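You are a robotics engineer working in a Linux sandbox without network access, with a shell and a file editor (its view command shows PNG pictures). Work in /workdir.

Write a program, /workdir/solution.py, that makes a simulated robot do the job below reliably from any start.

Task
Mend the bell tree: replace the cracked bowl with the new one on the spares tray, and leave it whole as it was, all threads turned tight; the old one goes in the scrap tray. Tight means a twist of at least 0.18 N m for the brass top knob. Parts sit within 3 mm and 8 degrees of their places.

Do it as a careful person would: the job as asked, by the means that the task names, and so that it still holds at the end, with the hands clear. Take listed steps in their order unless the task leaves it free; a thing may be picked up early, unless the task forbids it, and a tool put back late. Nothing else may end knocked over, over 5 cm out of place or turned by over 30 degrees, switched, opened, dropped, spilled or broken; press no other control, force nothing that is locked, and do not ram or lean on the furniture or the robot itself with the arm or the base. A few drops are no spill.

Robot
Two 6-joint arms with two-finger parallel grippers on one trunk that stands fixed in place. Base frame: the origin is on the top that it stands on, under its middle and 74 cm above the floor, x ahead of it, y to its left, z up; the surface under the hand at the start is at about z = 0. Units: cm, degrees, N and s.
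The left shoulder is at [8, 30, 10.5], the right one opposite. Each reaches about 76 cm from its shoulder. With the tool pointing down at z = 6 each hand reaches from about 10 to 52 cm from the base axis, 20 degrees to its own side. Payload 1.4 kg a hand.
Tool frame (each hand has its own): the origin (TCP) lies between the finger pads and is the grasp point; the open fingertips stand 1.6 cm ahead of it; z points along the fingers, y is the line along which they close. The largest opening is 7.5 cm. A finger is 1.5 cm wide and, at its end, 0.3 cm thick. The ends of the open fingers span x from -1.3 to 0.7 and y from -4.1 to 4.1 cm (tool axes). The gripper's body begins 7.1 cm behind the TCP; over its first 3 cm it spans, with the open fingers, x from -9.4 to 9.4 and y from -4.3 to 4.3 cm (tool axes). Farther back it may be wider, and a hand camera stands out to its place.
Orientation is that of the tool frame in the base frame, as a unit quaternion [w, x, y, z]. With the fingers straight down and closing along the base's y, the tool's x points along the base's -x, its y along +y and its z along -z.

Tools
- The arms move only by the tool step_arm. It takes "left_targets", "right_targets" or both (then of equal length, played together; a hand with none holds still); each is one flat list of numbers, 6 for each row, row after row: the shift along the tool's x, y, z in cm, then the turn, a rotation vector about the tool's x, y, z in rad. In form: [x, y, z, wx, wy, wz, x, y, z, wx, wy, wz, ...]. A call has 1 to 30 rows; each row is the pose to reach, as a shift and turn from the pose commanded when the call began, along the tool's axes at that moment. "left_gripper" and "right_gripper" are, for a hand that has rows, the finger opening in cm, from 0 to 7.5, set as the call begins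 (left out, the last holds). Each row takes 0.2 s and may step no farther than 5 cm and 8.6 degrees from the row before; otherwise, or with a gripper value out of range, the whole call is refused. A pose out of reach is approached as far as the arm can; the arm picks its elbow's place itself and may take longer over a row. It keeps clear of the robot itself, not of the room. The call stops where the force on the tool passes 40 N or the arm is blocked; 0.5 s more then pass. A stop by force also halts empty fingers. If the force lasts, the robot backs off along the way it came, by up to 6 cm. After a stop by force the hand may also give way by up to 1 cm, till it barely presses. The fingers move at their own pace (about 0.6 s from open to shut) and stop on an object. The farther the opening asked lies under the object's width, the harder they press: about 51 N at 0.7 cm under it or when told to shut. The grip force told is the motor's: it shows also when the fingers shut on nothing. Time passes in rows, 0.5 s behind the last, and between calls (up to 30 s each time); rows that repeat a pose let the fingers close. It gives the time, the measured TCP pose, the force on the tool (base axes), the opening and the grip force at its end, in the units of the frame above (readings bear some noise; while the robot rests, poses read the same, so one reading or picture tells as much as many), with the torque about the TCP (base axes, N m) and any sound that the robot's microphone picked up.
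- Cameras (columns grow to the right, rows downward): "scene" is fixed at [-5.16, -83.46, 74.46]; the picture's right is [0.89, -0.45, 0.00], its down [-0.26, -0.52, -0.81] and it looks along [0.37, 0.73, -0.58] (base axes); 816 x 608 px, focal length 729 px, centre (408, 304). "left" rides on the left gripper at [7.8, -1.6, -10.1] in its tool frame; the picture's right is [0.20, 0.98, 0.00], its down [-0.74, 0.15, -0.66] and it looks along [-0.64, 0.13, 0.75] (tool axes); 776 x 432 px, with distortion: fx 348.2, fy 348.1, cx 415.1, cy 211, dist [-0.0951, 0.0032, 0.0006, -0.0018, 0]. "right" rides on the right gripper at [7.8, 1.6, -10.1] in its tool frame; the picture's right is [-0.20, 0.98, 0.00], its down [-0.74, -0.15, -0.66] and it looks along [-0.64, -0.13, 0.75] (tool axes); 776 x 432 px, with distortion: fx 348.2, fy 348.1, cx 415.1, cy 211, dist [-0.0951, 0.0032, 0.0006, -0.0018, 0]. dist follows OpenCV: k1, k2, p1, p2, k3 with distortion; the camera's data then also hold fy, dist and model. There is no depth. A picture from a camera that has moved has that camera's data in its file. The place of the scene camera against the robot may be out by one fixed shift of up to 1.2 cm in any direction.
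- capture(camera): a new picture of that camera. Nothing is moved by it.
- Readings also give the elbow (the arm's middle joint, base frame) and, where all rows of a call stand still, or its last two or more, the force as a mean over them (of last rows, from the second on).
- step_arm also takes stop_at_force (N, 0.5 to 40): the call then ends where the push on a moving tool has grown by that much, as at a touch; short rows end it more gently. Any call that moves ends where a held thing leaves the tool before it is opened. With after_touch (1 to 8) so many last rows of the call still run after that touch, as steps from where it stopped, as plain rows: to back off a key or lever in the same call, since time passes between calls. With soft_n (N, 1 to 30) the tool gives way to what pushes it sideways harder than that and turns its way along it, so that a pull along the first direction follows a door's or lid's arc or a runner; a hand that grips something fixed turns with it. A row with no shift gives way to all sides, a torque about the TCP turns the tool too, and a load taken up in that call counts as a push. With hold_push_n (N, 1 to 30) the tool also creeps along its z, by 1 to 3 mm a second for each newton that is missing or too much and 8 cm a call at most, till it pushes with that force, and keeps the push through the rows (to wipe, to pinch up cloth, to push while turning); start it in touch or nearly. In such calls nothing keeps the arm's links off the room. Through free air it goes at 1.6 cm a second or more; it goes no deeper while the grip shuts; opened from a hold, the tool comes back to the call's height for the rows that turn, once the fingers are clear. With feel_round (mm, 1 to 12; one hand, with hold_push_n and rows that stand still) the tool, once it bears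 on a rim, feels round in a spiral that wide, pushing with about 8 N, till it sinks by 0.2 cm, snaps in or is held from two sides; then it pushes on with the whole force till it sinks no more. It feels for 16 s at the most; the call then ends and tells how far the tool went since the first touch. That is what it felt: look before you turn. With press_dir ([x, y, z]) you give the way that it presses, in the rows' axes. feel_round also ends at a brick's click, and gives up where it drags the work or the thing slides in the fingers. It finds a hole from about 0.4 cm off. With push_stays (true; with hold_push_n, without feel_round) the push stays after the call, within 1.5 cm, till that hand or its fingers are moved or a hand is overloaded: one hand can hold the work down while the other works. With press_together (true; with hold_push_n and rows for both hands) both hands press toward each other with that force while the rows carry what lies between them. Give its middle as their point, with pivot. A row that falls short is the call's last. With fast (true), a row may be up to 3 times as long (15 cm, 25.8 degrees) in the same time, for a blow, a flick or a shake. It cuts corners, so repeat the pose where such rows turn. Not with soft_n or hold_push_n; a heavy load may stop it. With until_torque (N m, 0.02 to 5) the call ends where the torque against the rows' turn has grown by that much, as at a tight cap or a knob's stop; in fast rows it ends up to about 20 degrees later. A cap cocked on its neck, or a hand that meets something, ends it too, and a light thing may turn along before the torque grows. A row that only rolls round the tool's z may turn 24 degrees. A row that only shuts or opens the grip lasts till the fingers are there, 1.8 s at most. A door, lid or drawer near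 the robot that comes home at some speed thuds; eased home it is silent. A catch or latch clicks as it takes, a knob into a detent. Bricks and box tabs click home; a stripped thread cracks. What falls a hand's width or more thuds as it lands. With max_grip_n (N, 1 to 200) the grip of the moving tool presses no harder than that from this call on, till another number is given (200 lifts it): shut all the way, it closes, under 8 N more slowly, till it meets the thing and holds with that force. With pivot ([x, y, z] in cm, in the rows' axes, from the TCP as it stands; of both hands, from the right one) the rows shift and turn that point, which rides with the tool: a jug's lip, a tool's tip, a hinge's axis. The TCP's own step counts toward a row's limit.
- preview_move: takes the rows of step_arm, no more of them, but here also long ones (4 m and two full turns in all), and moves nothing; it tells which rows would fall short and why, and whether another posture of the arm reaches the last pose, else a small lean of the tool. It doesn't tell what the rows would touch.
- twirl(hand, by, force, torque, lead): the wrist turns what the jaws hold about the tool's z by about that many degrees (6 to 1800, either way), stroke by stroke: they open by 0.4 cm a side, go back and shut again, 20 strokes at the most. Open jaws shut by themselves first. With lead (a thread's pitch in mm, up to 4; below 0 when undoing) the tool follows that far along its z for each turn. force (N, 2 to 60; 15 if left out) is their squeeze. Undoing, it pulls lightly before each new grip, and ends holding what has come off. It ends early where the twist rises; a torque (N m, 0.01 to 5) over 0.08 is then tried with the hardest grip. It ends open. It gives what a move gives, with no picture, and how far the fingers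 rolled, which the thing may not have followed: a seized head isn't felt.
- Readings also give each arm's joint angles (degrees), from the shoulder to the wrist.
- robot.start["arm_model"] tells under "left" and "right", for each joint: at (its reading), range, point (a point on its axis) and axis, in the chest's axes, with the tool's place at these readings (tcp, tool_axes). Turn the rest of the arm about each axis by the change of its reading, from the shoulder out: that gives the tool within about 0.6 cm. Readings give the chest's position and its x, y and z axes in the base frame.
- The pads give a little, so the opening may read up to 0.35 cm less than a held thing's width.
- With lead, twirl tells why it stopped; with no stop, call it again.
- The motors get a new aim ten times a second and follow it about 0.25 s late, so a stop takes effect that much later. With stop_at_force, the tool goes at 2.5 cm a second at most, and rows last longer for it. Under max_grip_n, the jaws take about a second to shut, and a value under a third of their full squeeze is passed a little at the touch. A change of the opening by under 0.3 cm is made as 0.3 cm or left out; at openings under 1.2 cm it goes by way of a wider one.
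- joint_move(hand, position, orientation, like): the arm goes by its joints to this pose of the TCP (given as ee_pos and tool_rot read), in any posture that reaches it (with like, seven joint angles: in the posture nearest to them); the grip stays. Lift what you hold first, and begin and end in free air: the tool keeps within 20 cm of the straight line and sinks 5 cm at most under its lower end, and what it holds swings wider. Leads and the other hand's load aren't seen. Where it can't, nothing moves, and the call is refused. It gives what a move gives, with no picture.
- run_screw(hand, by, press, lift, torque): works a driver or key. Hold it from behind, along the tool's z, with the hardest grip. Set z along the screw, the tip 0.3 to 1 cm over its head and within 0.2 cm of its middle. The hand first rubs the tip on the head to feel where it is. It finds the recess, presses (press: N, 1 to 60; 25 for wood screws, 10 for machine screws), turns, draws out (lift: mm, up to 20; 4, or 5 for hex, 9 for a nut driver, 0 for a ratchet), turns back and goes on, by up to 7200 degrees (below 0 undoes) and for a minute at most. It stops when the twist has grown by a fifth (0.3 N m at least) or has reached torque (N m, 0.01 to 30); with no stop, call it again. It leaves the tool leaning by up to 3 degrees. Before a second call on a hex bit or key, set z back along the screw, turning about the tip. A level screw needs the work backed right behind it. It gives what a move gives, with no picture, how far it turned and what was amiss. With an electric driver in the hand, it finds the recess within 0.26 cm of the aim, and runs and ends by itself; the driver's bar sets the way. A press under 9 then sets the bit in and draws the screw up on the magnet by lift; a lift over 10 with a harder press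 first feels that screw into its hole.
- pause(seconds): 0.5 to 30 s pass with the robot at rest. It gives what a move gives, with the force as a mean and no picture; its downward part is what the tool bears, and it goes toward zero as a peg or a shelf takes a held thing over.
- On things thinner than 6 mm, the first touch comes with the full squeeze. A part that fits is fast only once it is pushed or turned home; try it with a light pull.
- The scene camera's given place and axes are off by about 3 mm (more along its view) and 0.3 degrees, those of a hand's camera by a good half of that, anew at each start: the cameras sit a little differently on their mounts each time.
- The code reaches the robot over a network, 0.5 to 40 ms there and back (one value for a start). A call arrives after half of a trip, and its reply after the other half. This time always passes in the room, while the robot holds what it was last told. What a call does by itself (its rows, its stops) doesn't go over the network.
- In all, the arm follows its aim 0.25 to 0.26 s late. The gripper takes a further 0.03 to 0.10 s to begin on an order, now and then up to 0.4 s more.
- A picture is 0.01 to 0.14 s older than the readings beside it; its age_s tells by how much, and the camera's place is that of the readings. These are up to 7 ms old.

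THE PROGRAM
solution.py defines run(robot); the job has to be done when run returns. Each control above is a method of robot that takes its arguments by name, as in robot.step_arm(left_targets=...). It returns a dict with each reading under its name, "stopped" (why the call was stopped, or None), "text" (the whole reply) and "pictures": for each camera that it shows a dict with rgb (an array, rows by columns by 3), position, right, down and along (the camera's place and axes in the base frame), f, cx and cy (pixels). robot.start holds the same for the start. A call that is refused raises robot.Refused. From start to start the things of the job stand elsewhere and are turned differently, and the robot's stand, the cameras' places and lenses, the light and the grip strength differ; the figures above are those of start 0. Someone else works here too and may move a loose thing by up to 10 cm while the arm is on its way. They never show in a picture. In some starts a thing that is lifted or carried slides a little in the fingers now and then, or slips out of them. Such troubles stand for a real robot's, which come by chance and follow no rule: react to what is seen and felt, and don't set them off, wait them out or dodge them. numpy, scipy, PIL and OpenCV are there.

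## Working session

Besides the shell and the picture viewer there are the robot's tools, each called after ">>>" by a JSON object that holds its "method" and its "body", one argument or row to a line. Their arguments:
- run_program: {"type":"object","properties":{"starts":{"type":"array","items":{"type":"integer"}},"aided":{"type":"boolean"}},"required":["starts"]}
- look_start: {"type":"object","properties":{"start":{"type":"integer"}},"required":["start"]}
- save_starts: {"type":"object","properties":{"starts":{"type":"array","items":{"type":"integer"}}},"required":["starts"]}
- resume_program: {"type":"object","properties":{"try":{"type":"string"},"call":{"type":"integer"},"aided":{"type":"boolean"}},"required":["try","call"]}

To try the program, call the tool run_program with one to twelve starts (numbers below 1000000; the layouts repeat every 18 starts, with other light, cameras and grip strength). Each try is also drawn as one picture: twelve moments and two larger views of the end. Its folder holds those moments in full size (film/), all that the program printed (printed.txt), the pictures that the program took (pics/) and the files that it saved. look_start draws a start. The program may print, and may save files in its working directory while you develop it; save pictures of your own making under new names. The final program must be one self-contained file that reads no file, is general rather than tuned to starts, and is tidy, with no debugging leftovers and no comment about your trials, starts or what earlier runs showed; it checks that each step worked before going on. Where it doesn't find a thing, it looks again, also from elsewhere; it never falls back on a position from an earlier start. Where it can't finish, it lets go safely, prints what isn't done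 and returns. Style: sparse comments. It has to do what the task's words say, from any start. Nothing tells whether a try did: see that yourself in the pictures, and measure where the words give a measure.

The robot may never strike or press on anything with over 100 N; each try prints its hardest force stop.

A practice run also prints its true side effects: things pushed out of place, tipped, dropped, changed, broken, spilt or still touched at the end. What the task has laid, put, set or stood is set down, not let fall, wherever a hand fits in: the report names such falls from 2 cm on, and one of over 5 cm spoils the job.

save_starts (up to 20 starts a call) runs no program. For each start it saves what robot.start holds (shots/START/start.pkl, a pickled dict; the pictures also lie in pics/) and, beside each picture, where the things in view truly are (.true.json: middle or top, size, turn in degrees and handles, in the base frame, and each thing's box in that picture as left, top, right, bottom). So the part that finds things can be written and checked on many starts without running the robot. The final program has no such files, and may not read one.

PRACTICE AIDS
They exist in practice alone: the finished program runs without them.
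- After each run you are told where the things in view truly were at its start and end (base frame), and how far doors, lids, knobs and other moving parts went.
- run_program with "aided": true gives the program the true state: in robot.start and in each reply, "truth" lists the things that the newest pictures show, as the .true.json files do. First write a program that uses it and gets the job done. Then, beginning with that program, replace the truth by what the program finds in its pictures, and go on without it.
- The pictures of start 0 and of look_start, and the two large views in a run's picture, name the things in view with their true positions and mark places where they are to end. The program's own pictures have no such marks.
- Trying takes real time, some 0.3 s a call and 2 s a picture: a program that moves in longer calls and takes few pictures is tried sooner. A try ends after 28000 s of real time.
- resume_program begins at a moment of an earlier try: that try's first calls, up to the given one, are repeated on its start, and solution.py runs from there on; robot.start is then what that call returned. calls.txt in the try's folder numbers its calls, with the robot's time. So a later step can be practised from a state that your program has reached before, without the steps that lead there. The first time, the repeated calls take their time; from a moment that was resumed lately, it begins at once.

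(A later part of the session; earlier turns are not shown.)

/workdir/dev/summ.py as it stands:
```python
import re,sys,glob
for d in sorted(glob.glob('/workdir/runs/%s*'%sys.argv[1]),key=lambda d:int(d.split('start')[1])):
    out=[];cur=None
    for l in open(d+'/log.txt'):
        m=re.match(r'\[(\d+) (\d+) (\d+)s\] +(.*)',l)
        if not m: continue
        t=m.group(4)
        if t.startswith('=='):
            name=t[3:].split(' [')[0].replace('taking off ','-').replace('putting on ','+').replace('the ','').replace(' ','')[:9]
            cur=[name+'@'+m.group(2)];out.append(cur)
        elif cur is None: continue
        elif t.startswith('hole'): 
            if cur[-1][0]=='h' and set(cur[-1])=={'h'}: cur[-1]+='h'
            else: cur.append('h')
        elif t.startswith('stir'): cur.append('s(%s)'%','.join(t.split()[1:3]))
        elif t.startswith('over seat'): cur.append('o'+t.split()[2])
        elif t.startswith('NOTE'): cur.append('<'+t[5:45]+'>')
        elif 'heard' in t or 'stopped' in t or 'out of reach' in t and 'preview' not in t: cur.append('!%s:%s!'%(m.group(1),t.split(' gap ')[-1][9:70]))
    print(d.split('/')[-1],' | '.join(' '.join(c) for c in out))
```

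>>> {"method": "run_program", "body": {
  "starts": [62,67,68,69,70,71,72,73,77,81,88,95],
  "aided": true
}}

```text
start 62: the program ran to its end; ended at 775 s after 607 calls; force stops 0; side effects: none; picture: runs/019_start62/film.png
truly, at the start (base frame, cm): bell tree stand middle [17.6, 6.0, 10.1], turned -51.0 degrees; bowl middle [17.6, 6.0, 4.6], turned -51.0 degrees; bowl middle [17.6, 6.0, 7.1], turned -51.0 degrees; bowl middle [17.6, 6.0, 9.6], turned -51.0 degrees; bowl middle [27.0, 27.9, 1.5], turned 69.0 degrees; bowl middle [17.6, 6.0, 14.6], turned -51.0 degrees; bowl middle [17.6, 6.0, 17.0], turned -51.0 degrees; red collar middle [17.6, 6.0, 18.4], turned -51.0 degrees; brass top knob middle [17.6, 6.0, 20.2], turned -51.0 degrees; cracked bowl middle [17.6, 6.0, 12.1], turned -51.0 degrees; scrap tray top [29.3, -13.0, 0.4], turned -97.0 degrees; bell tree leaflet middle [53.7, -26.3, 13.3], turned -82.0 degrees; spares tray middle [29.3, 27.8, 0.6], turned -79.0 degrees; scrap tray middle [29.3, -13.0, 1.3], turned -97.0 degrees; blue t-shirt middle [48.7, 8.1, 3.2], its own corners (two of the hem, then the upper outer ends) [[56.6, 8.5, 0.1], [49.4, 7.7, 0.1], [43.8, 17.9, 0.1], [54.2, 0.4, 0.1]], the middle of its top edge [40.3, 10.3, 0.5], 20% lying open
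truly, at the end (base frame, cm): bell tree stand middle [17.6, 6.1, 10.1], turned -51.0 degrees; bowl middle [17.6, 6.1, 4.6], turned -53.0 degrees; bowl middle [17.6, 6.1, 7.1], turned -54.0 degrees; bowl middle [17.6, 6.1, 9.6], turned -56.0 degrees; bowl middle [17.7, 6.1, 12.0], turned -8.0 degrees; bowl middle [17.7, 6.1, 14.5], turned -58.0 degrees; bowl middle [17.7, 6.1, 17.0], turned -61.0 degrees; red collar middle [17.6, 6.1, 18.4], turned -59.0 degrees; brass top knob middle [17.6, 6.1, 20.1], turned -70.0 degrees; cracked bowl middle [29.4, -13.0, 1.3], turned -90.0 degrees; scrap tray top [29.3, -13.0, 0.4], turned -97.0 degrees; spares tray middle [29.3, 27.8, 0.6], turned -79.0 degrees; bell tree leaflet middle [53.7, -26.3, 13.3], turned -82.0 degrees; scrap tray middle [29.3, -13.0, 1.3], turned -97.0 degrees; blue t-shirt middle [48.7, 8.1, 3.2], its own corners (two of the hem, then the upper outer ends) [[56.6, 8.5, 0.1], [49.4, 7.7, 0.1], [43.8, 17.9, 0.1], [54.2, 0.4, 0.1]], the middle of its top edge [40.3, 10.3, 0.5], 20% lying open
The bell tree is mended.

start 67: the program ran to its end; ended at 768 s after 598 calls; force stops 0; side effects: none; picture: runs/019_start67/film.png
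truly, at the start (base frame, cm): bell tree stand middle [19.7, -0.1, 10.1], turned -33.0 degrees; bowl middle [19.7, -0.1, 4.6], turned -33.0 degrees; bowl middle [19.7, -0.1, 7.1], turned -33.0 degrees; bowl middle [19.7, -0.1, 9.6], turned -33.0 degrees; bowl middle [30.5, 18.5, 1.5], turned 94.0 degrees; bowl middle [19.7, -0.1, 14.6], turned -33.0 degrees; bowl middle [19.7, -0.1, 17.0], turned -33.0 degrees; red collar middle [19.7, -0.1, 18.4], turned -33.0 degrees; brass top knob middle [19.7, -0.1, 20.2], turned -32.0 degrees; cracked bowl middle [19.7, -0.1, 12.1], turned -33.0 degrees; scrap tray top [27.8, -21.8, 0.4], turned -88.0 degrees; spares tray middle [30.5, 18.5, 0.6], turned -86.0 degrees; bell tree leaflet middle [56.1, -38.4, 13.3], turned -89.0 degrees; scrap tray middle [27.8, -21.8, 1.3], turned -88.0 degrees; blue t-shirt middle [48.7, -1.9, 3.2], its own corners (two of the hem, then the upper outer ends) [[56.6, -1.5, 0.1], [49.4, -2.3, 0.1], [43.8, 7.9, 0.1], [54.2, -9.6, 0.1]], the middle of its top edge [40.3, 0.3, 0.5], 20% lying open
truly, at the end (base frame, cm): bell tree stand middle [19.7, -0.1, 10.1], turned -33.0 degrees; bowl middle [19.7, -0.1, 4.6], turned -34.0 degrees; bowl middle [19.7, -0.1, 7.1], turned -36.0 degrees; bowl middle [19.7, -0.1, 9.5], turned -37.0 degrees; bowl middle [19.8, 0.0, 12.0], turned 75.0 degrees; bowl middle [19.8, -0.1, 14.5], turned 0.0 degrees; bowl middle [19.8, -0.1, 17.0], turned -44.0 degrees; red collar middle [19.8, -0.1, 18.4], turned -40.0 degrees; brass top knob middle [19.7, -0.1, 20.1], turned 8.0 degrees; cracked bowl middle [27.9, -22.2, 1.3], turned -48.0 degrees; scrap tray top [27.8, -21.8, 0.4], turned -88.0 degrees; scrap tray middle [27.8, -21.8, 1.3], turned -88.0 degrees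; spares tray middle [30.5, 18.5, 0.6], turned -86.0 degrees; bell tree leaflet middle [56.1, -38.4, 13.3], turned -89.0 degrees; blue t-shirt middle [48.7, -1.9, 3.2], its own corners (two of the hem, then the upper outer ends) [[56.6, -1.5, 0.1], [49.4, -2.3, 0.1], [43.8, 7.9, 0.1], [54.2, -9.6, 0.1]], the middle of its top edge [40.3, 0.3, 0.5], 20% lying open
The bell tree is mended.

start 68: the program ran to its end; ended at 818 s after 628 calls; force stops 0; side effects: none; picture: runs/019_start68/film.png
truly, at the start (base frame, cm): bell tree stand middle [23.6, 13.6, 10.1], turned -26.0 degrees; bowl middle [23.6, 13.6, 4.6], turned -26.0 degrees; bowl middle [23.6, 13.6, 7.1], turned -26.0 degrees; bowl middle [23.6, 13.6, 9.6], turned -26.0 degrees; bowl middle [19.6, 38.0, 1.5], turned -176.0 degrees; bowl middle [23.6, 13.6, 14.6], turned -26.0 degrees; bowl middle [23.6, 13.6, 17.0], turned -26.0 degrees; red collar middle [23.6, 13.6, 18.4], turned -26.0 degrees; brass top knob middle [23.6, 13.6, 20.2], turned -26.0 degrees; cracked bowl middle [23.6, 13.6, 12.1], turned -26.0 degrees; scrap tray top [22.3, -8.3, 0.4], turned -84.0 degrees; bell tree leaflet middle [55.7, -21.1, 13.3], turned -91.0 degrees; blue t-shirt middle [43.7, 13.1, 3.2], its own corners (two of the hem, then the upper outer ends) [[51.6, 13.5, 0.1], [44.4, 12.7, 0.1], [38.8, 22.9, 0.1], [49.2, 5.4, 0.1]], the middle of its top edge [35.3, 15.3, 0.5], 20% lying open; spares tray middle [22.4, 36.5, 0.6], turned -96.0 degrees; scrap tray middle [22.3, -8.3, 1.3], turned -84.0 degrees
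truly, at the end (base frame, cm): bell tree stand middle [23.6, 13.7, 10.1], turned -26.0 degrees; bowl middle [23.6, 13.7, 4.6], turned -27.0 degrees; bowl middle [23.6, 13.7, 7.1], turned -29.0 degrees; bowl middle [23.6, 13.7, 9.6], turned -30.0 degrees; bowl middle [23.6, 13.8, 12.0], turned 164.0 degrees; bowl middle [23.7, 13.7, 14.5], turned -34.0 degrees; bowl middle [23.7, 13.7, 17.0], turned -35.0 degrees; red collar middle [23.6, 13.6, 18.4], turned -44.0 degrees; brass top knob middle [23.6, 13.7, 20.1], turned -100.0 degrees; cracked bowl middle [22.5, -8.2, 1.3], turned -52.0 degrees; scrap tray top [22.3, -8.4, 0.4], turned -84.0 degrees; spares tray middle [22.4, 36.5, 0.6], turned -96.0 degrees; bell tree leaflet middle [55.7, -21.1, 13.3], turned -91.0 degrees; blue t-shirt middle [43.7, 13.1, 3.2], its own corners (two of the hem, then the upper outer ends) [[51.6, 13.5, 0.1], [44.4, 12.7, 0.1], [38.8, 22.9, 0.1], [49.2, 5.4, 0.1]], the middle of its top edge [35.3, 15.3, 0.5], 20% lying open; scrap tray middle [22.3, -8.4, 1.3], turned -84.0 degrees
truly, parts that move: light switch rocker turns from -7 (shut) to 7 (open) degrees: 7 at the start, 7 to 7 on the way, 7 at the end
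The bell tree is mended.

start 69: the program crashed; ended at 762 s after 636 calls; force stops 0; side effects: none; picture: runs/019_start69/film.png
truly, at the start (base frame, cm): bell tree stand middle [24.8, 6.9, 10.1], turned -75.0 degrees; bowl middle [24.8, 6.9, 4.6], turned -75.0 degrees; bowl middle [24.8, 6.9, 7.1], turned -75.0 degrees; bowl middle [24.8, 6.9, 9.6], turned -75.0 degrees; bowl middle [34.4, 29.3, 1.5], turned 168.0 degrees; bowl middle [24.8, 6.9, 14.6], turned -75.0 degrees; bowl middle [24.8, 6.9, 17.0], turned -75.0 degrees; red collar middle [24.8, 6.9, 18.4], turned -75.0 degrees; brass top knob middle [24.8, 6.9, 20.2], turned -75.0 degrees; cracked bowl middle [24.8, 6.9, 12.1], turned -75.0 degrees; scrap tray top [27.3, -13.7, 0.4], turned -92.0 degrees; spares tray middle [31.7, 30.7, 0.6], turned -126.0 degrees; bell tree leaflet middle [55.2, -25.6, 13.3], turned -94.0 degrees; scrap tray middle [27.3, -13.7, 1.3], turned -92.0 degrees; blue t-shirt middle [48.7, 8.1, 3.2], its own corners (two of the hem, then the upper outer ends) [[56.6, 8.5, 0.1], [49.4, 7.7, 0.1], [43.8, 17.9, 0.1], [54.2, 0.4, 0.1]], the middle of its top edge [40.3, 10.3, 0.5], 20% lying open
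truly, at the end (base frame, cm): bell tree stand middle [24.8, 6.9, 10.1], turned -75.0 degrees; bowl middle [24.8, 6.9, 4.6], turned -75.0 degrees; bowl middle [24.8, 6.9, 7.1], turned -75.0 degrees; wooden spacer middle [24.8, 6.9, 9.1], turned -75.0 degrees; bowl middle [24.8, 6.9, 9.6], turned -75.0 degrees; wooden spacer middle [24.8, 6.9, 11.6], turned -75.0 degrees; bowl middle [24.9, 7.0, 12.1], turned 137.0 degrees; wooden spacer middle [17.9, 39.8, 1.1], turned 4.0 degrees; bowl middle [20.8, 49.3, 0.9], turned 23.0 degrees; wooden spacer middle [45.8, 26.5, 1.1], turned -32.0 degrees; bowl middle [35.3, 42.5, 0.9], turned -4.0 degrees; brass top knob middle [45.6, 35.3, 1.3], turned -46.0 degrees; cracked bowl middle [28.6, -14.5, 1.3], turned -115.0 degrees; scrap tray top [28.4, -14.2, 0.4], turned -90.0 degrees; scrap tray middle [28.4, -14.2, 1.3], turned -90.0 degrees; spares tray middle [31.7, 30.7, 0.6], turned -126.0 degrees
truly, parts that move: light switch rocker turns from -7 (shut) to 7 (open) degrees: 7 at the start, 7 to 7 on the way, 7 at the end
Traceback (most recent call last):
  File "solution.py", line 1485, in run
    step(*args)
    ~~~~^^^^^^^
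  File "solution.py", line 1445, in transfer
    self.pick_up(hand, part)
    ~~~~~~~~~~~~^^^^^^^^^^^^
  File "solution.py", line 1007, in pick_up
    seeker, axis = self.find(hand, part)
                   ~~~~~~~~~^^^^^^^^^^^^
  File "solution.py", line 973, in find
    fit = self.hover(seeker, part, p, axis) and self.fit_lying(seeker, part, p, 3, axis)
          ~~~~~~~~~~^^^^^^^^^^^^^^^^^^^^^^^
  File "solution.py", line 953, in hover
    hand.travel(*grip_pose(p + 3.5 * UP - 1.5 * ahead(R), part, R), grip=7.5)
    ~~~~~~~~~~~^^^^^^^^^^^^^^^^^^^^^^^^^^^^^^^^^^^^^^^^^^^^^^^^^^^^^^^^^^^^^^
  File "solution.py", line 680, in travel
    if self.follow(self.route(p, R), **options):
       ~~~~~~~~~~~^^^^^^^^^^^^^^^^^^^^^^^^^^^^^
  File "solution.py", line 601, in follow
    reply = self.robot.step_arm(**self.targets(rows[i:i + 30]), **options)
  File "solution.py", line 1514, in g
    if dev.t - dev.t_step > dev.budget * (2.6 if 'knob' in dev.tag else 1) or os.path.exists('/workdir/dev/STOP'): raise SystemError('budget ' + dev.tag)
                                                                                                                   ^^^^^^^^^^^^^^^^^^^^^^^^^^^^^^^^^^^^^^
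SystemError: budget putting on spacer 5

start 70: the program ran to its end; ended at 831 s after 662 calls; force stops 0; side effects: none; picture: runs/019_start70/film.png
truly, at the start (base frame, cm): bell tree stand middle [23.0, -5.5, 10.1], turned -89.0 degrees; bowl middle [23.0, -5.5, 4.6], turned -89.0 degrees; bowl middle [23.0, -5.5, 7.1], turned -89.0 degrees; bowl middle [23.0, -5.5, 9.6], turned -89.0 degrees; bowl middle [19.1, 19.5, 1.5], turned 148.0 degrees; bowl middle [23.0, -5.5, 14.6], turned -89.0 degrees; bowl middle [23.0, -5.5, 17.0], turned -89.0 degrees; red collar middle [23.0, -5.5, 18.4], turned -89.0 degrees; brass top knob middle [23.0, -5.5, 20.2], turned -89.0 degrees; cracked bowl middle [23.0, -5.5, 12.1], turned -89.0 degrees; scrap tray top [24.6, -22.3, 0.4], turned -76.0 degrees; bell tree leaflet middle [53.6, -41.0, 13.3], turned -89.0 degrees; scrap tray middle [24.6, -22.3, 1.3], turned -76.0 degrees; spares tray middle [21.7, 21.4, 0.6], turned -101.0 degrees; blue t-shirt middle [43.7, -1.9, 3.2], its own corners (two of the hem, then the upper outer ends) [[51.6, -1.5, 0.1], [44.4, -2.3, 0.1], [38.8, 7.9, 0.1], [49.2, -9.6, 0.1]], the middle of its top edge [35.3, 0.3, 0.5], 20% lying open
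truly, at the end (base frame, cm): bell tree stand middle [23.0, -5.5, 10.1], turned -89.0 degrees; bowl middle [23.0, -5.5, 4.6], turned -91.0 degrees; bowl middle [23.0, -5.5, 7.1], turned -92.0 degrees; bowl middle [23.0, -5.5, 9.6], turned -93.0 degrees; bowl middle [23.0, -5.5, 12.0], turned -147.0 degrees; bowl middle [23.0, -5.5, 14.5], turned -96.0 degrees; bowl middle [23.0, -5.5, 17.0], turned -95.0 degrees; red collar middle [23.0, -5.6, 18.4], turned -99.0 degrees; brass top knob middle [23.0, -5.5, 20.1], turned -143.0 degrees; cracked bowl middle [24.6, -22.6, 1.3], turned -167.0 degrees; scrap tray top [24.6, -22.3, 0.4], turned -76.0 degrees; scrap tray middle [24.6, -22.3, 1.3], turned -76.0 degrees; spares tray middle [21.7, 21.4, 0.6], turned -101.0 degrees; bell tree leaflet middle [53.6, -41.0, 13.3], turned -89.0 degrees; blue t-shirt middle [43.7, -1.9, 3.2], its own corners (two of the hem, then the upper outer ends) [[51.6, -1.5, 0.1], [44.4, -2.3, 0.1], [38.8, 7.9, 0.1], [49.2, -9.6, 0.1]], the middle of its top edge [35.3, 0.3, 0.5], 20% lying open
The bell tree is mended.

start 71: the program ran to its end; ended at 764 s after 603 calls; force stops 0; side effects: none; picture: runs/019_start71/film.png
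truly, at the start (base frame, cm): bell tree stand middle [24.5, 6.9, 10.1], turned -115.0 degrees; bowl middle [24.5, 6.9, 4.6], turned -115.0 degrees; bowl middle [24.5, 6.9, 7.1], turned -115.0 degrees; bowl middle [24.5, 6.9, 9.6], turned -115.0 degrees; bowl middle [25.3, 28.6, 1.5], turned 74.0 degrees; bowl middle [24.5, 6.9, 14.6], turned -115.0 degrees; bowl middle [24.5, 6.9, 17.0], turned -115.0 degrees; red collar middle [24.5, 6.9, 18.4], turned -115.0 degrees; brass top knob middle [24.5, 6.9, 20.2], turned -115.0 degrees; cracked bowl middle [24.5, 6.9, 12.1], turned -115.0 degrees; scrap tray top [29.4, -11.8, 0.4], turned -98.0 degrees; bell tree leaflet middle [55.2, -27.7, 13.3], turned -93.0 degrees; spares tray middle [25.3, 28.6, 0.6], turned -106.0 degrees; scrap tray middle [29.4, -11.8, 1.3], turned -98.0 degrees; blue t-shirt middle [48.7, 8.1, 3.2], its own corners (two of the hem, then the upper outer ends) [[56.6, 8.5, 0.1], [49.4, 7.7, 0.1], [43.8, 17.9, 0.1], [54.2, 0.4, 0.1]], the middle of its top edge [40.3, 10.3, 0.5], 20% lying open
truly, at the end (base frame, cm): bell tree stand middle [24.5, 6.9, 10.1], turned -115.0 degrees; bowl middle [24.5, 6.9, 4.6], turned -116.0 degrees; bowl middle [24.5, 6.9, 7.1], turned -118.0 degrees; bowl middle [24.5, 6.9, 9.6], turned -119.0 degrees; bowl middle [24.6, 6.9, 12.0], turned -24.0 degrees; bowl middle [24.5, 6.9, 14.5], turned -123.0 degrees; bowl middle [24.6, 6.9, 17.0], turned -119.0 degrees; red collar middle [24.5, 6.9, 18.4], turned -124.0 degrees; brass top knob middle [24.5, 6.9, 20.1], turned -80.0 degrees; cracked bowl middle [29.3, -12.1, 1.3], turned -139.0 degrees; scrap tray top [29.4, -11.8, 0.4], turned -98.0 degrees; spares tray middle [25.4, 28.5, 0.6], turned -106.0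 degrees; bell tree leaflet middle [55.2, -27.7, 13.3], turned -93.0 degrees; scrap tray middle [29.4, -11.8, 1.3], turned -98.0 degrees; blue t-shirt middle [48.7, 8.1, 3.2], its own corners (two of the hem, then the upper outer ends) [[56.6, 8.5, 0.1], [49.4, 7.7, 0.1], [43.8, 17.9, 0.1], [54.2, 0.4, 0.1]], the middle of its top edge [40.3, 10.3, 0.5], 20% lying open
The bell tree is mended.

start 72: the program ran to its end; ended at 747 s after 591 calls; force stops 0; side effects: none; picture: runs/019_start72/film.png
truly, at the start (base frame, cm): bell tree stand middle [20.7, 9.8, 10.1], turned -85.0 degrees; bowl middle [20.7, 9.8, 4.6], turned -85.0 degrees; bowl middle [20.7, 9.8, 7.1], turned -85.0 degrees; bowl middle [20.7, 9.8, 9.6], turned -85.0 degrees; bowl middle [26.0, 25.8, 1.5], turned 83.0 degrees; bowl middle [20.7, 9.8, 14.6], turned -85.0 degrees; bowl middle [20.7, 9.8, 17.0], turned -85.0 degrees; red collar middle [20.7, 9.8, 18.4], turned -85.0 degrees; brass top knob middle [20.7, 9.8, 20.2], turned -85.0 degrees; cracked bowl middle [20.7, 9.8, 12.1], turned -85.0 degrees; scrap tray top [28.4, -18.6, 0.4], turned -103.0 degrees; bell tree leaflet middle [57.3, -33.7, 13.3], turned -81.0 degrees; spares tray middle [26.0, 25.8, 0.6], turned -97.0 degrees; scrap tray middle [28.4, -18.6, 1.3], turned -103.0 degrees; blue t-shirt middle [48.7, 3.1, 3.2], its own corners (two of the hem, then the upper outer ends) [[56.6, 3.5, 0.1], [49.4, 2.7, 0.1], [43.8, 12.9, 0.1], [54.2, -4.6, 0.1]], the middle of its top edge [40.3, 5.3, 0.5], 20% lying open
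truly, at the end (base frame, cm): bell tree stand middle [20.7, 9.8, 10.1], turned -85.0 degrees; bowl middle [20.7, 9.8, 4.6], turned -87.0 degrees; bowl middle [20.7, 9.8, 7.1], turned -88.0 degrees; bowl middle [20.7, 9.8, 9.6], turned -90.0 degrees; bowl middle [20.8, 9.8, 12.0], turned 91.0 degrees; bowl middle [20.7, 9.8, 14.5], turned -93.0 degrees; bowl middle [20.8, 9.7, 17.0], turned -96.0 degrees; red collar middle [20.8, 9.8, 18.4], turned -98.0 degrees; brass top knob middle [20.7, 9.8, 20.1], turned -44.0 degrees; cracked bowl middle [28.6, -18.7, 1.3], turned -113.0 degrees; scrap tray top [28.5, -18.6, 0.4], turned -103.0 degrees; spares tray middle [26.0, 25.8, 0.6], turned -97.0 degrees; scrap tray middle [28.5, -18.6, 1.3], turned -103.0 degrees; bell tree leaflet middle [57.3, -33.7, 13.3], turned -81.0 degrees; blue t-shirt middle [48.7, 3.1, 3.2], its own corners (two of the hem, then the upper outer ends) [[56.6, 3.5, 0.1], [49.4, 2.7, 0.1], [43.8, 12.9, 0.1], [54.2, -4.6, 0.1]], the middle of its top edge [40.3, 5.3, 0.5], 20% lying open
The bell tree is mended.

start 73: the program ran to its end; ended at 771 s after 606 calls; force stops 0; side effects: none; picture: runs/019_start73/film.png
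truly, at the start (base frame, cm): bell tree stand middle [16.7, 4.1, 10.1], turned -148.0 degrees; bowl middle [16.7, 4.1, 4.6], turned -148.0 degrees; bowl middle [16.7, 4.1, 7.1], turned -148.0 degrees; bowl middle [16.7, 4.1, 9.6], turned -148.0 degrees; bowl middle [21.0, 24.3, 1.5], turned -138.0 degrees; bowl middle [16.7, 4.1, 14.6], turned -148.0 degrees; bowl middle [16.7, 4.1, 17.0], turned -148.0 degrees; red collar middle [16.7, 4.1, 18.4], turned -148.0 degrees; brass top knob middle [16.7, 4.1, 20.2], turned -148.0 degrees; cracked bowl middle [16.7, 4.1, 12.1], turned -148.0 degrees; scrap tray top [23.3, -22.3, 0.4], turned -105.0 degrees; bell tree leaflet middle [50.9, -37.3, 13.3], turned -90.0 degrees; scrap tray middle [23.3, -22.3, 1.3], turned -105.0 degrees; spares tray middle [23.0, 21.7, 0.6], turned -98.0 degrees; blue t-shirt middle [43.7, -1.9, 3.2], its own corners (two of the hem, then the upper outer ends) [[51.6, -1.5, 0.1], [44.4, -2.3, 0.1], [38.8, 7.9, 0.1], [49.2, -9.6, 0.1]], the middle of its top edge [35.3, 0.3, 0.5], 20% lying open
truly, at the end (base frame, cm): bell tree stand middle [16.7, 4.1, 10.1], turned -149.0 degrees; bowl middle [16.7, 4.1, 4.6], turned -150.0 degrees; bowl middle [16.7, 4.1, 7.1], turned -151.0 degrees; bowl middle [16.7, 4.1, 9.6], turned -153.0 degrees; bowl middle [16.8, 4.1, 12.0], turned 126.0 degrees; bowl middle [16.8, 4.2, 14.5], turned -153.0 degrees; bowl middle [16.8, 4.1, 17.0], turned -156.0 degrees; red collar middle [16.8, 4.1, 18.4], turned -157.0 degrees; brass top knob middle [16.7, 4.1, 20.1], turned -100.0 degrees; cracked bowl middle [22.9, -23.9, 1.3], turned 115.0 degrees; scrap tray top [23.2, -22.7, 0.4], turned -104.0 degrees; bell tree leaflet middle [50.9, -37.3, 13.3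], turned -90.0 degrees; spares tray middle [23.0, 21.7, 0.6], turned -98.0 degrees; scrap tray middle [23.2, -22.7, 1.3], turned -104.0 degrees; blue t-shirt middle [43.7, -1.9, 3.2], its own corners (two of the hem, then the upper outer ends) [[51.6, -1.5, 0.1], [44.4, -2.3, 0.1], [38.8, 7.9, 0.1], [49.2, -9.6, 0.1]], the middle of its top edge [35.3, 0.3, 0.5], 20% lying open
The bell tree is mended.

start 77: the program ran to its end; ended at 809 s after 628 calls; force stops 0; side effects: none; picture: runs/019_start77/film.png
truly, at the start (base frame, cm): bell tree stand middle [16.9, 12.9, 10.1], turned -67.0 degrees; bowl middle [16.9, 12.9, 4.6], turned -67.0 degrees; bowl middle [16.9, 12.9, 7.1], turned -67.0 degrees; bowl middle [16.9, 12.9, 9.6], turned -67.0 degrees; bowl middle [33.7, 28.0, 1.5], turned 107.0 degrees; bowl middle [16.9, 12.9, 14.6], turned -67.0 degrees; bowl middle [16.9, 12.9, 17.0], turned -67.0 degrees; red collar middle [16.9, 12.9, 18.4], turned -67.0 degrees; brass top knob middle [16.9, 12.9, 20.2], turned -67.0 degrees; cracked bowl middle [16.9, 12.9, 12.1], turned -67.0 degrees; scrap tray top [29.1, -13.5, 0.4], turned -77.0 degrees; spares tray middle [30.8, 30.4, 0.6], turned -92.0 degrees; bell tree leaflet middle [56.0, -27.4, 13.3], turned -75.0 degrees; scrap tray middle [29.1, -13.5, 1.3], turned -77.0 degrees; blue t-shirt middle [48.7, 8.1, 3.2], its own corners (two of the hem, then the upper outer ends) [[56.6, 8.5, 0.1], [49.4, 7.7, 0.1], [43.8, 17.9, 0.1], [54.2, 0.4, 0.1]], the middle of its top edge [40.3, 10.3, 0.5], 20% lying open
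truly, at the end (base frame, cm): bell tree stand middle [17.0, 13.1, 10.1], turned -69.0 degrees; bowl middle [17.0, 13.1, 4.6], turned -71.0 degrees; bowl middle [17.0, 13.1, 7.1], turned -72.0 degrees; bowl middle [17.0, 13.1, 9.6], turned -74.0 degrees; bowl middle [17.0, 13.2, 12.0], turned 60.0 degrees; bowl middle [17.0, 13.1, 14.5], turned -71.0 degrees; bowl middle [17.0, 13.1, 17.0], turned -77.0 degrees; red collar middle [17.0, 13.1, 18.4], turned -80.0 degrees; brass top knob middle [17.0, 13.1, 20.1], turned -103.0 degrees; cracked bowl middle [29.0, -13.8, 1.3], turned -106.0 degrees; scrap tray top [29.1, -13.5, 0.4], turned -77.0 degrees; spares tray middle [30.8, 30.3, 0.6], turned -92.0 degrees; bell tree leaflet middle [56.0, -27.4, 13.3], turned -75.0 degrees; scrap tray middle [29.1, -13.5, 1.3], turned -77.0 degrees; blue t-shirt middle [48.7, 8.1, 3.2], its own corners (two of the hem, then the upper outer ends) [[56.6, 8.5, 0.1], [49.4, 7.7, 0.1], [43.8, 17.9, 0.1], [54.2, 0.4, 0.1]], the middle of its top edge [40.3, 10.3, 0.5], 20% lying open
The bell tree is mended.

start 81: the program ran to its end; ended at 759 s after 597 calls; force stops 0; side effects: none; picture: runs/019_start81/film.png
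truly, at the start (base frame, cm): bell tree stand middle [24.0, 15.1, 10.1], turned -56.0 degrees; bowl middle [24.0, 15.1, 4.6], turned -56.0 degrees; bowl middle [24.0, 15.1, 7.1], turned -56.0 degrees; bowl middle [24.0, 15.1, 9.6], turned -56.0 degrees; bowl middle [28.0, 37.7, 1.5], turned -151.0 degrees; bowl middle [24.0, 15.1, 14.6], turned -56.0 degrees; bowl middle [24.0, 15.1, 17.0], turned -56.0 degrees; red collar middle [24.0, 15.1, 18.4], turned -56.0 degrees; brass top knob middle [24.0, 15.1, 20.2], turned -56.0 degrees; cracked bowl middle [24.0, 15.1, 12.1], turned -56.0 degrees; scrap tray top [27.2, -9.2, 0.4], turned -62.0 degrees; bell tree leaflet middle [54.3, -24.2, 13.3], turned -85.0 degrees; spares tray middle [26.6, 34.9, 0.6], turned -93.0 degrees; blue t-shirt middle [48.7, 13.1, 3.2], its own corners (two of the hem, then the upper outer ends) [[56.6, 13.5, 0.1], [49.4, 12.7, 0.1], [43.8, 22.9, 0.1], [54.2, 5.4, 0.1]], the middle of its top edge [40.3, 15.3, 0.5], 20% lying open; scrap tray middle [27.2, -9.2, 1.3], turned -62.0 degrees
truly, at the end (base frame, cm): bell tree stand middle [24.0, 15.1, 10.1], turned -56.0 degrees; bowl middle [24.0, 15.1, 4.6], turned -58.0 degrees; bowl middle [24.0, 15.1, 7.1], turned -60.0 degrees; bowl middle [24.0, 15.1, 9.6], turned -61.0 degrees; bowl middle [24.0, 15.1, 12.0], turned 101.0 degrees; bowl middle [24.0, 15.0, 14.5], turned -65.0 degrees; bowl middle [24.1, 15.1, 17.0], turned -67.0 degrees; red collar middle [24.1, 15.1, 18.4], turned -68.0 degrees; brass top knob middle [24.0, 15.1, 20.1], turned -70.0 degrees; cracked bowl middle [27.6, -9.9, 1.3], turned -82.0 degrees; scrap tray top [27.2, -9.2, 0.4], turned -62.0 degrees; spares tray middle [26.6, 34.9, 0.6], turned -93.0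 degrees; bell tree leaflet middle [54.3, -24.2, 13.3], turned -85.0 degrees; scrap tray middle [27.2, -9.2, 1.3], turned -62.0 degrees; blue t-shirt middle [48.7, 13.1, 3.2], its own corners (two of the hem, then the upper outer ends) [[56.6, 13.5, 0.1], [49.4, 12.7, 0.1], [43.8, 22.9, 0.1], [54.2, 5.4, 0.1]], the middle of its top edge [40.3, 15.3, 0.5], 20% lying open
The bell tree is mended.

start 88: the program ran to its end; ended at 774 s after 616 calls; force stops 0; side effects: none; picture: runs/019_start88/film.png
truly, at the start (base frame, cm): bell tree stand middle [23.0, -5.5, 10.1], turned -89.0 degrees; bowl middle [23.0, -5.5, 4.6], turned -89.0 degrees; bowl middle [23.0, -5.5, 7.1], turned -89.0 degrees; bowl middle [23.0, -5.5, 9.6], turned -89.0 degrees; bowl middle [19.1, 19.5, 1.5], turned 148.0 degrees; bowl middle [23.0, -5.5, 14.6], turned -89.0 degrees; bowl middle [23.0, -5.5, 17.0], turned -89.0 degrees; red collar middle [23.0, -5.5, 18.4], turned -89.0 degrees; brass top knob middle [23.0, -5.5, 20.2], turned -89.0 degrees; cracked bowl middle [23.0, -5.5, 12.1], turned -89.0 degrees; scrap tray top [24.6, -22.3, 0.4], turned -76.0 degrees; bell tree leaflet middle [53.6, -41.0, 13.3], turned -89.0 degrees; scrap tray middle [24.6, -22.3, 1.3], turned -76.0 degrees; spares tray middle [21.7, 21.4, 0.6], turned -101.0 degrees; blue t-shirt middle [43.7, -1.9, 3.2], its own corners (two of the hem, then the upper outer ends) [[51.6, -1.5, 0.1], [44.4, -2.3, 0.1], [38.8, 7.9, 0.1], [49.2, -9.6, 0.1]], the middle of its top edge [35.3, 0.3, 0.5], 20% lying open
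truly, at the end (base frame, cm): bell tree stand middle [23.0, -5.5, 10.1], turned -89.0 degrees; bowl middle [23.0, -5.5, 4.6], turned -91.0 degrees; bowl middle [23.0, -5.5, 7.1], turned -92.0 degrees; bowl middle [23.0, -5.5, 9.6], turned -94.0 degrees; bowl middle [23.0, -5.5, 12.0], turned -178.0 degrees; bowl middle [23.0, -5.5, 14.5], turned -91.0 degrees; bowl middle [23.0, -5.6, 17.0], turned -97.0 degrees; red collar middle [23.0, -5.6, 18.4], turned -100.0 degrees; brass top knob middle [23.0, -5.5, 20.1], turned -150.0 degrees; cracked bowl middle [25.2, -22.5, 1.3], turned -168.0 degrees; scrap tray top [24.7, -22.2, 0.4], turned -76.0 degrees; scrap tray middle [24.7, -22.2, 1.3], turned -76.0 degrees; spares tray middle [22.1, 21.3, 0.6], turned -100.0 degrees; bell tree leaflet middle [53.6, -41.0, 13.3], turned -89.0 degrees; blue t-shirt middle [43.7, -1.9, 3.2], its own corners (two of the hem, then the upper outer ends) [[51.6, -1.5, 0.1], [44.4, -2.3, 0.1], [38.8, 7.9, 0.1], [49.2, -9.6, 0.1]], the middle of its top edge [35.3, 0.3, 0.5], 20% lying open
The bell tree is mended.

start 95: the program ran to its end; ended at 789 s after 621 calls; force stops 0; side effects: none; picture: runs/019_start95/film.png
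truly, at the start (base frame, cm): bell tree stand middle [16.9, 12.9, 10.1], turned -67.0 degrees; bowl middle [16.9, 12.9, 4.6], turned -67.0 degrees; bowl middle [16.9, 12.9, 7.1], turned -67.0 degrees; bowl middle [16.9, 12.9, 9.6], turned -67.0 degrees; bowl middle [33.7, 28.0, 1.5], turned 107.0 degrees; bowl middle [16.9, 12.9, 14.6], turned -67.0 degrees; bowl middle [16.9, 12.9, 17.0], turned -67.0 degrees; red collar middle [16.9, 12.9, 18.4], turned -67.0 degrees; brass top knob middle [16.9, 12.9, 20.2], turned -67.0 degrees; cracked bowl middle [16.9, 12.9, 12.1], turned -67.0 degrees; scrap tray top [29.1, -13.5, 0.4], turned -77.0 degrees; spares tray middle [30.8, 30.4, 0.6], turned -92.0 degrees; bell tree leaflet middle [56.0, -27.4, 13.3], turned -75.0 degrees; scrap tray middle [29.1, -13.5, 1.3], turned -77.0 degrees; blue t-shirt middle [48.7, 8.1, 3.2], its own corners (two of the hem, then the upper outer ends) [[56.6, 8.5, 0.1], [49.4, 7.7, 0.1], [43.8, 17.9, 0.1], [54.2, 0.4, 0.1]], the middle of its top edge [40.3, 10.3, 0.5], 20% lying open
truly, at the end (base frame, cm): bell tree stand middle [17.0, 13.1, 10.1], turned -69.0 degrees; bowl middle [17.0, 13.1, 4.6], turned -70.0 degrees; bowl middle [17.0, 13.1, 7.1], turned -72.0 degrees; bowl middle [17.0, 13.1, 9.6], turned -73.0 degrees; bowl middle [17.0, 13.1, 12.0], turned 12.0 degrees; bowl middle [17.0, 13.0, 14.5], turned -74.0 degrees; bowl middle [16.9, 13.0, 17.0], turned -77.0 degrees; red collar middle [16.9, 13.0, 18.4], turned -78.0 degrees; brass top knob middle [17.0, 13.1, 20.1], turned -90.0 degrees; cracked bowl middle [29.1, -13.7, 1.3], turned -106.0 degrees; scrap tray top [29.2, -13.6, 0.4], turned -77.0 degrees; spares tray middle [30.8, 30.4, 0.6], turned -92.0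 degrees; bell tree leaflet middle [56.0, -27.4, 13.3], turned -75.0 degrees; scrap tray middle [29.2, -13.6, 1.3], turned -77.0 degrees; blue t-shirt middle [48.7, 8.1, 3.2], its own corners (two of the hem, then the upper outer ends) [[56.6, 8.5, 0.1], [49.4, 7.7, 0.1], [43.8, 17.9, 0.1], [54.2, 0.4, 0.1]], the middle of its top edge [40.3, 10.3, 0.5], 20% lying open
The bell tree is mended.
```

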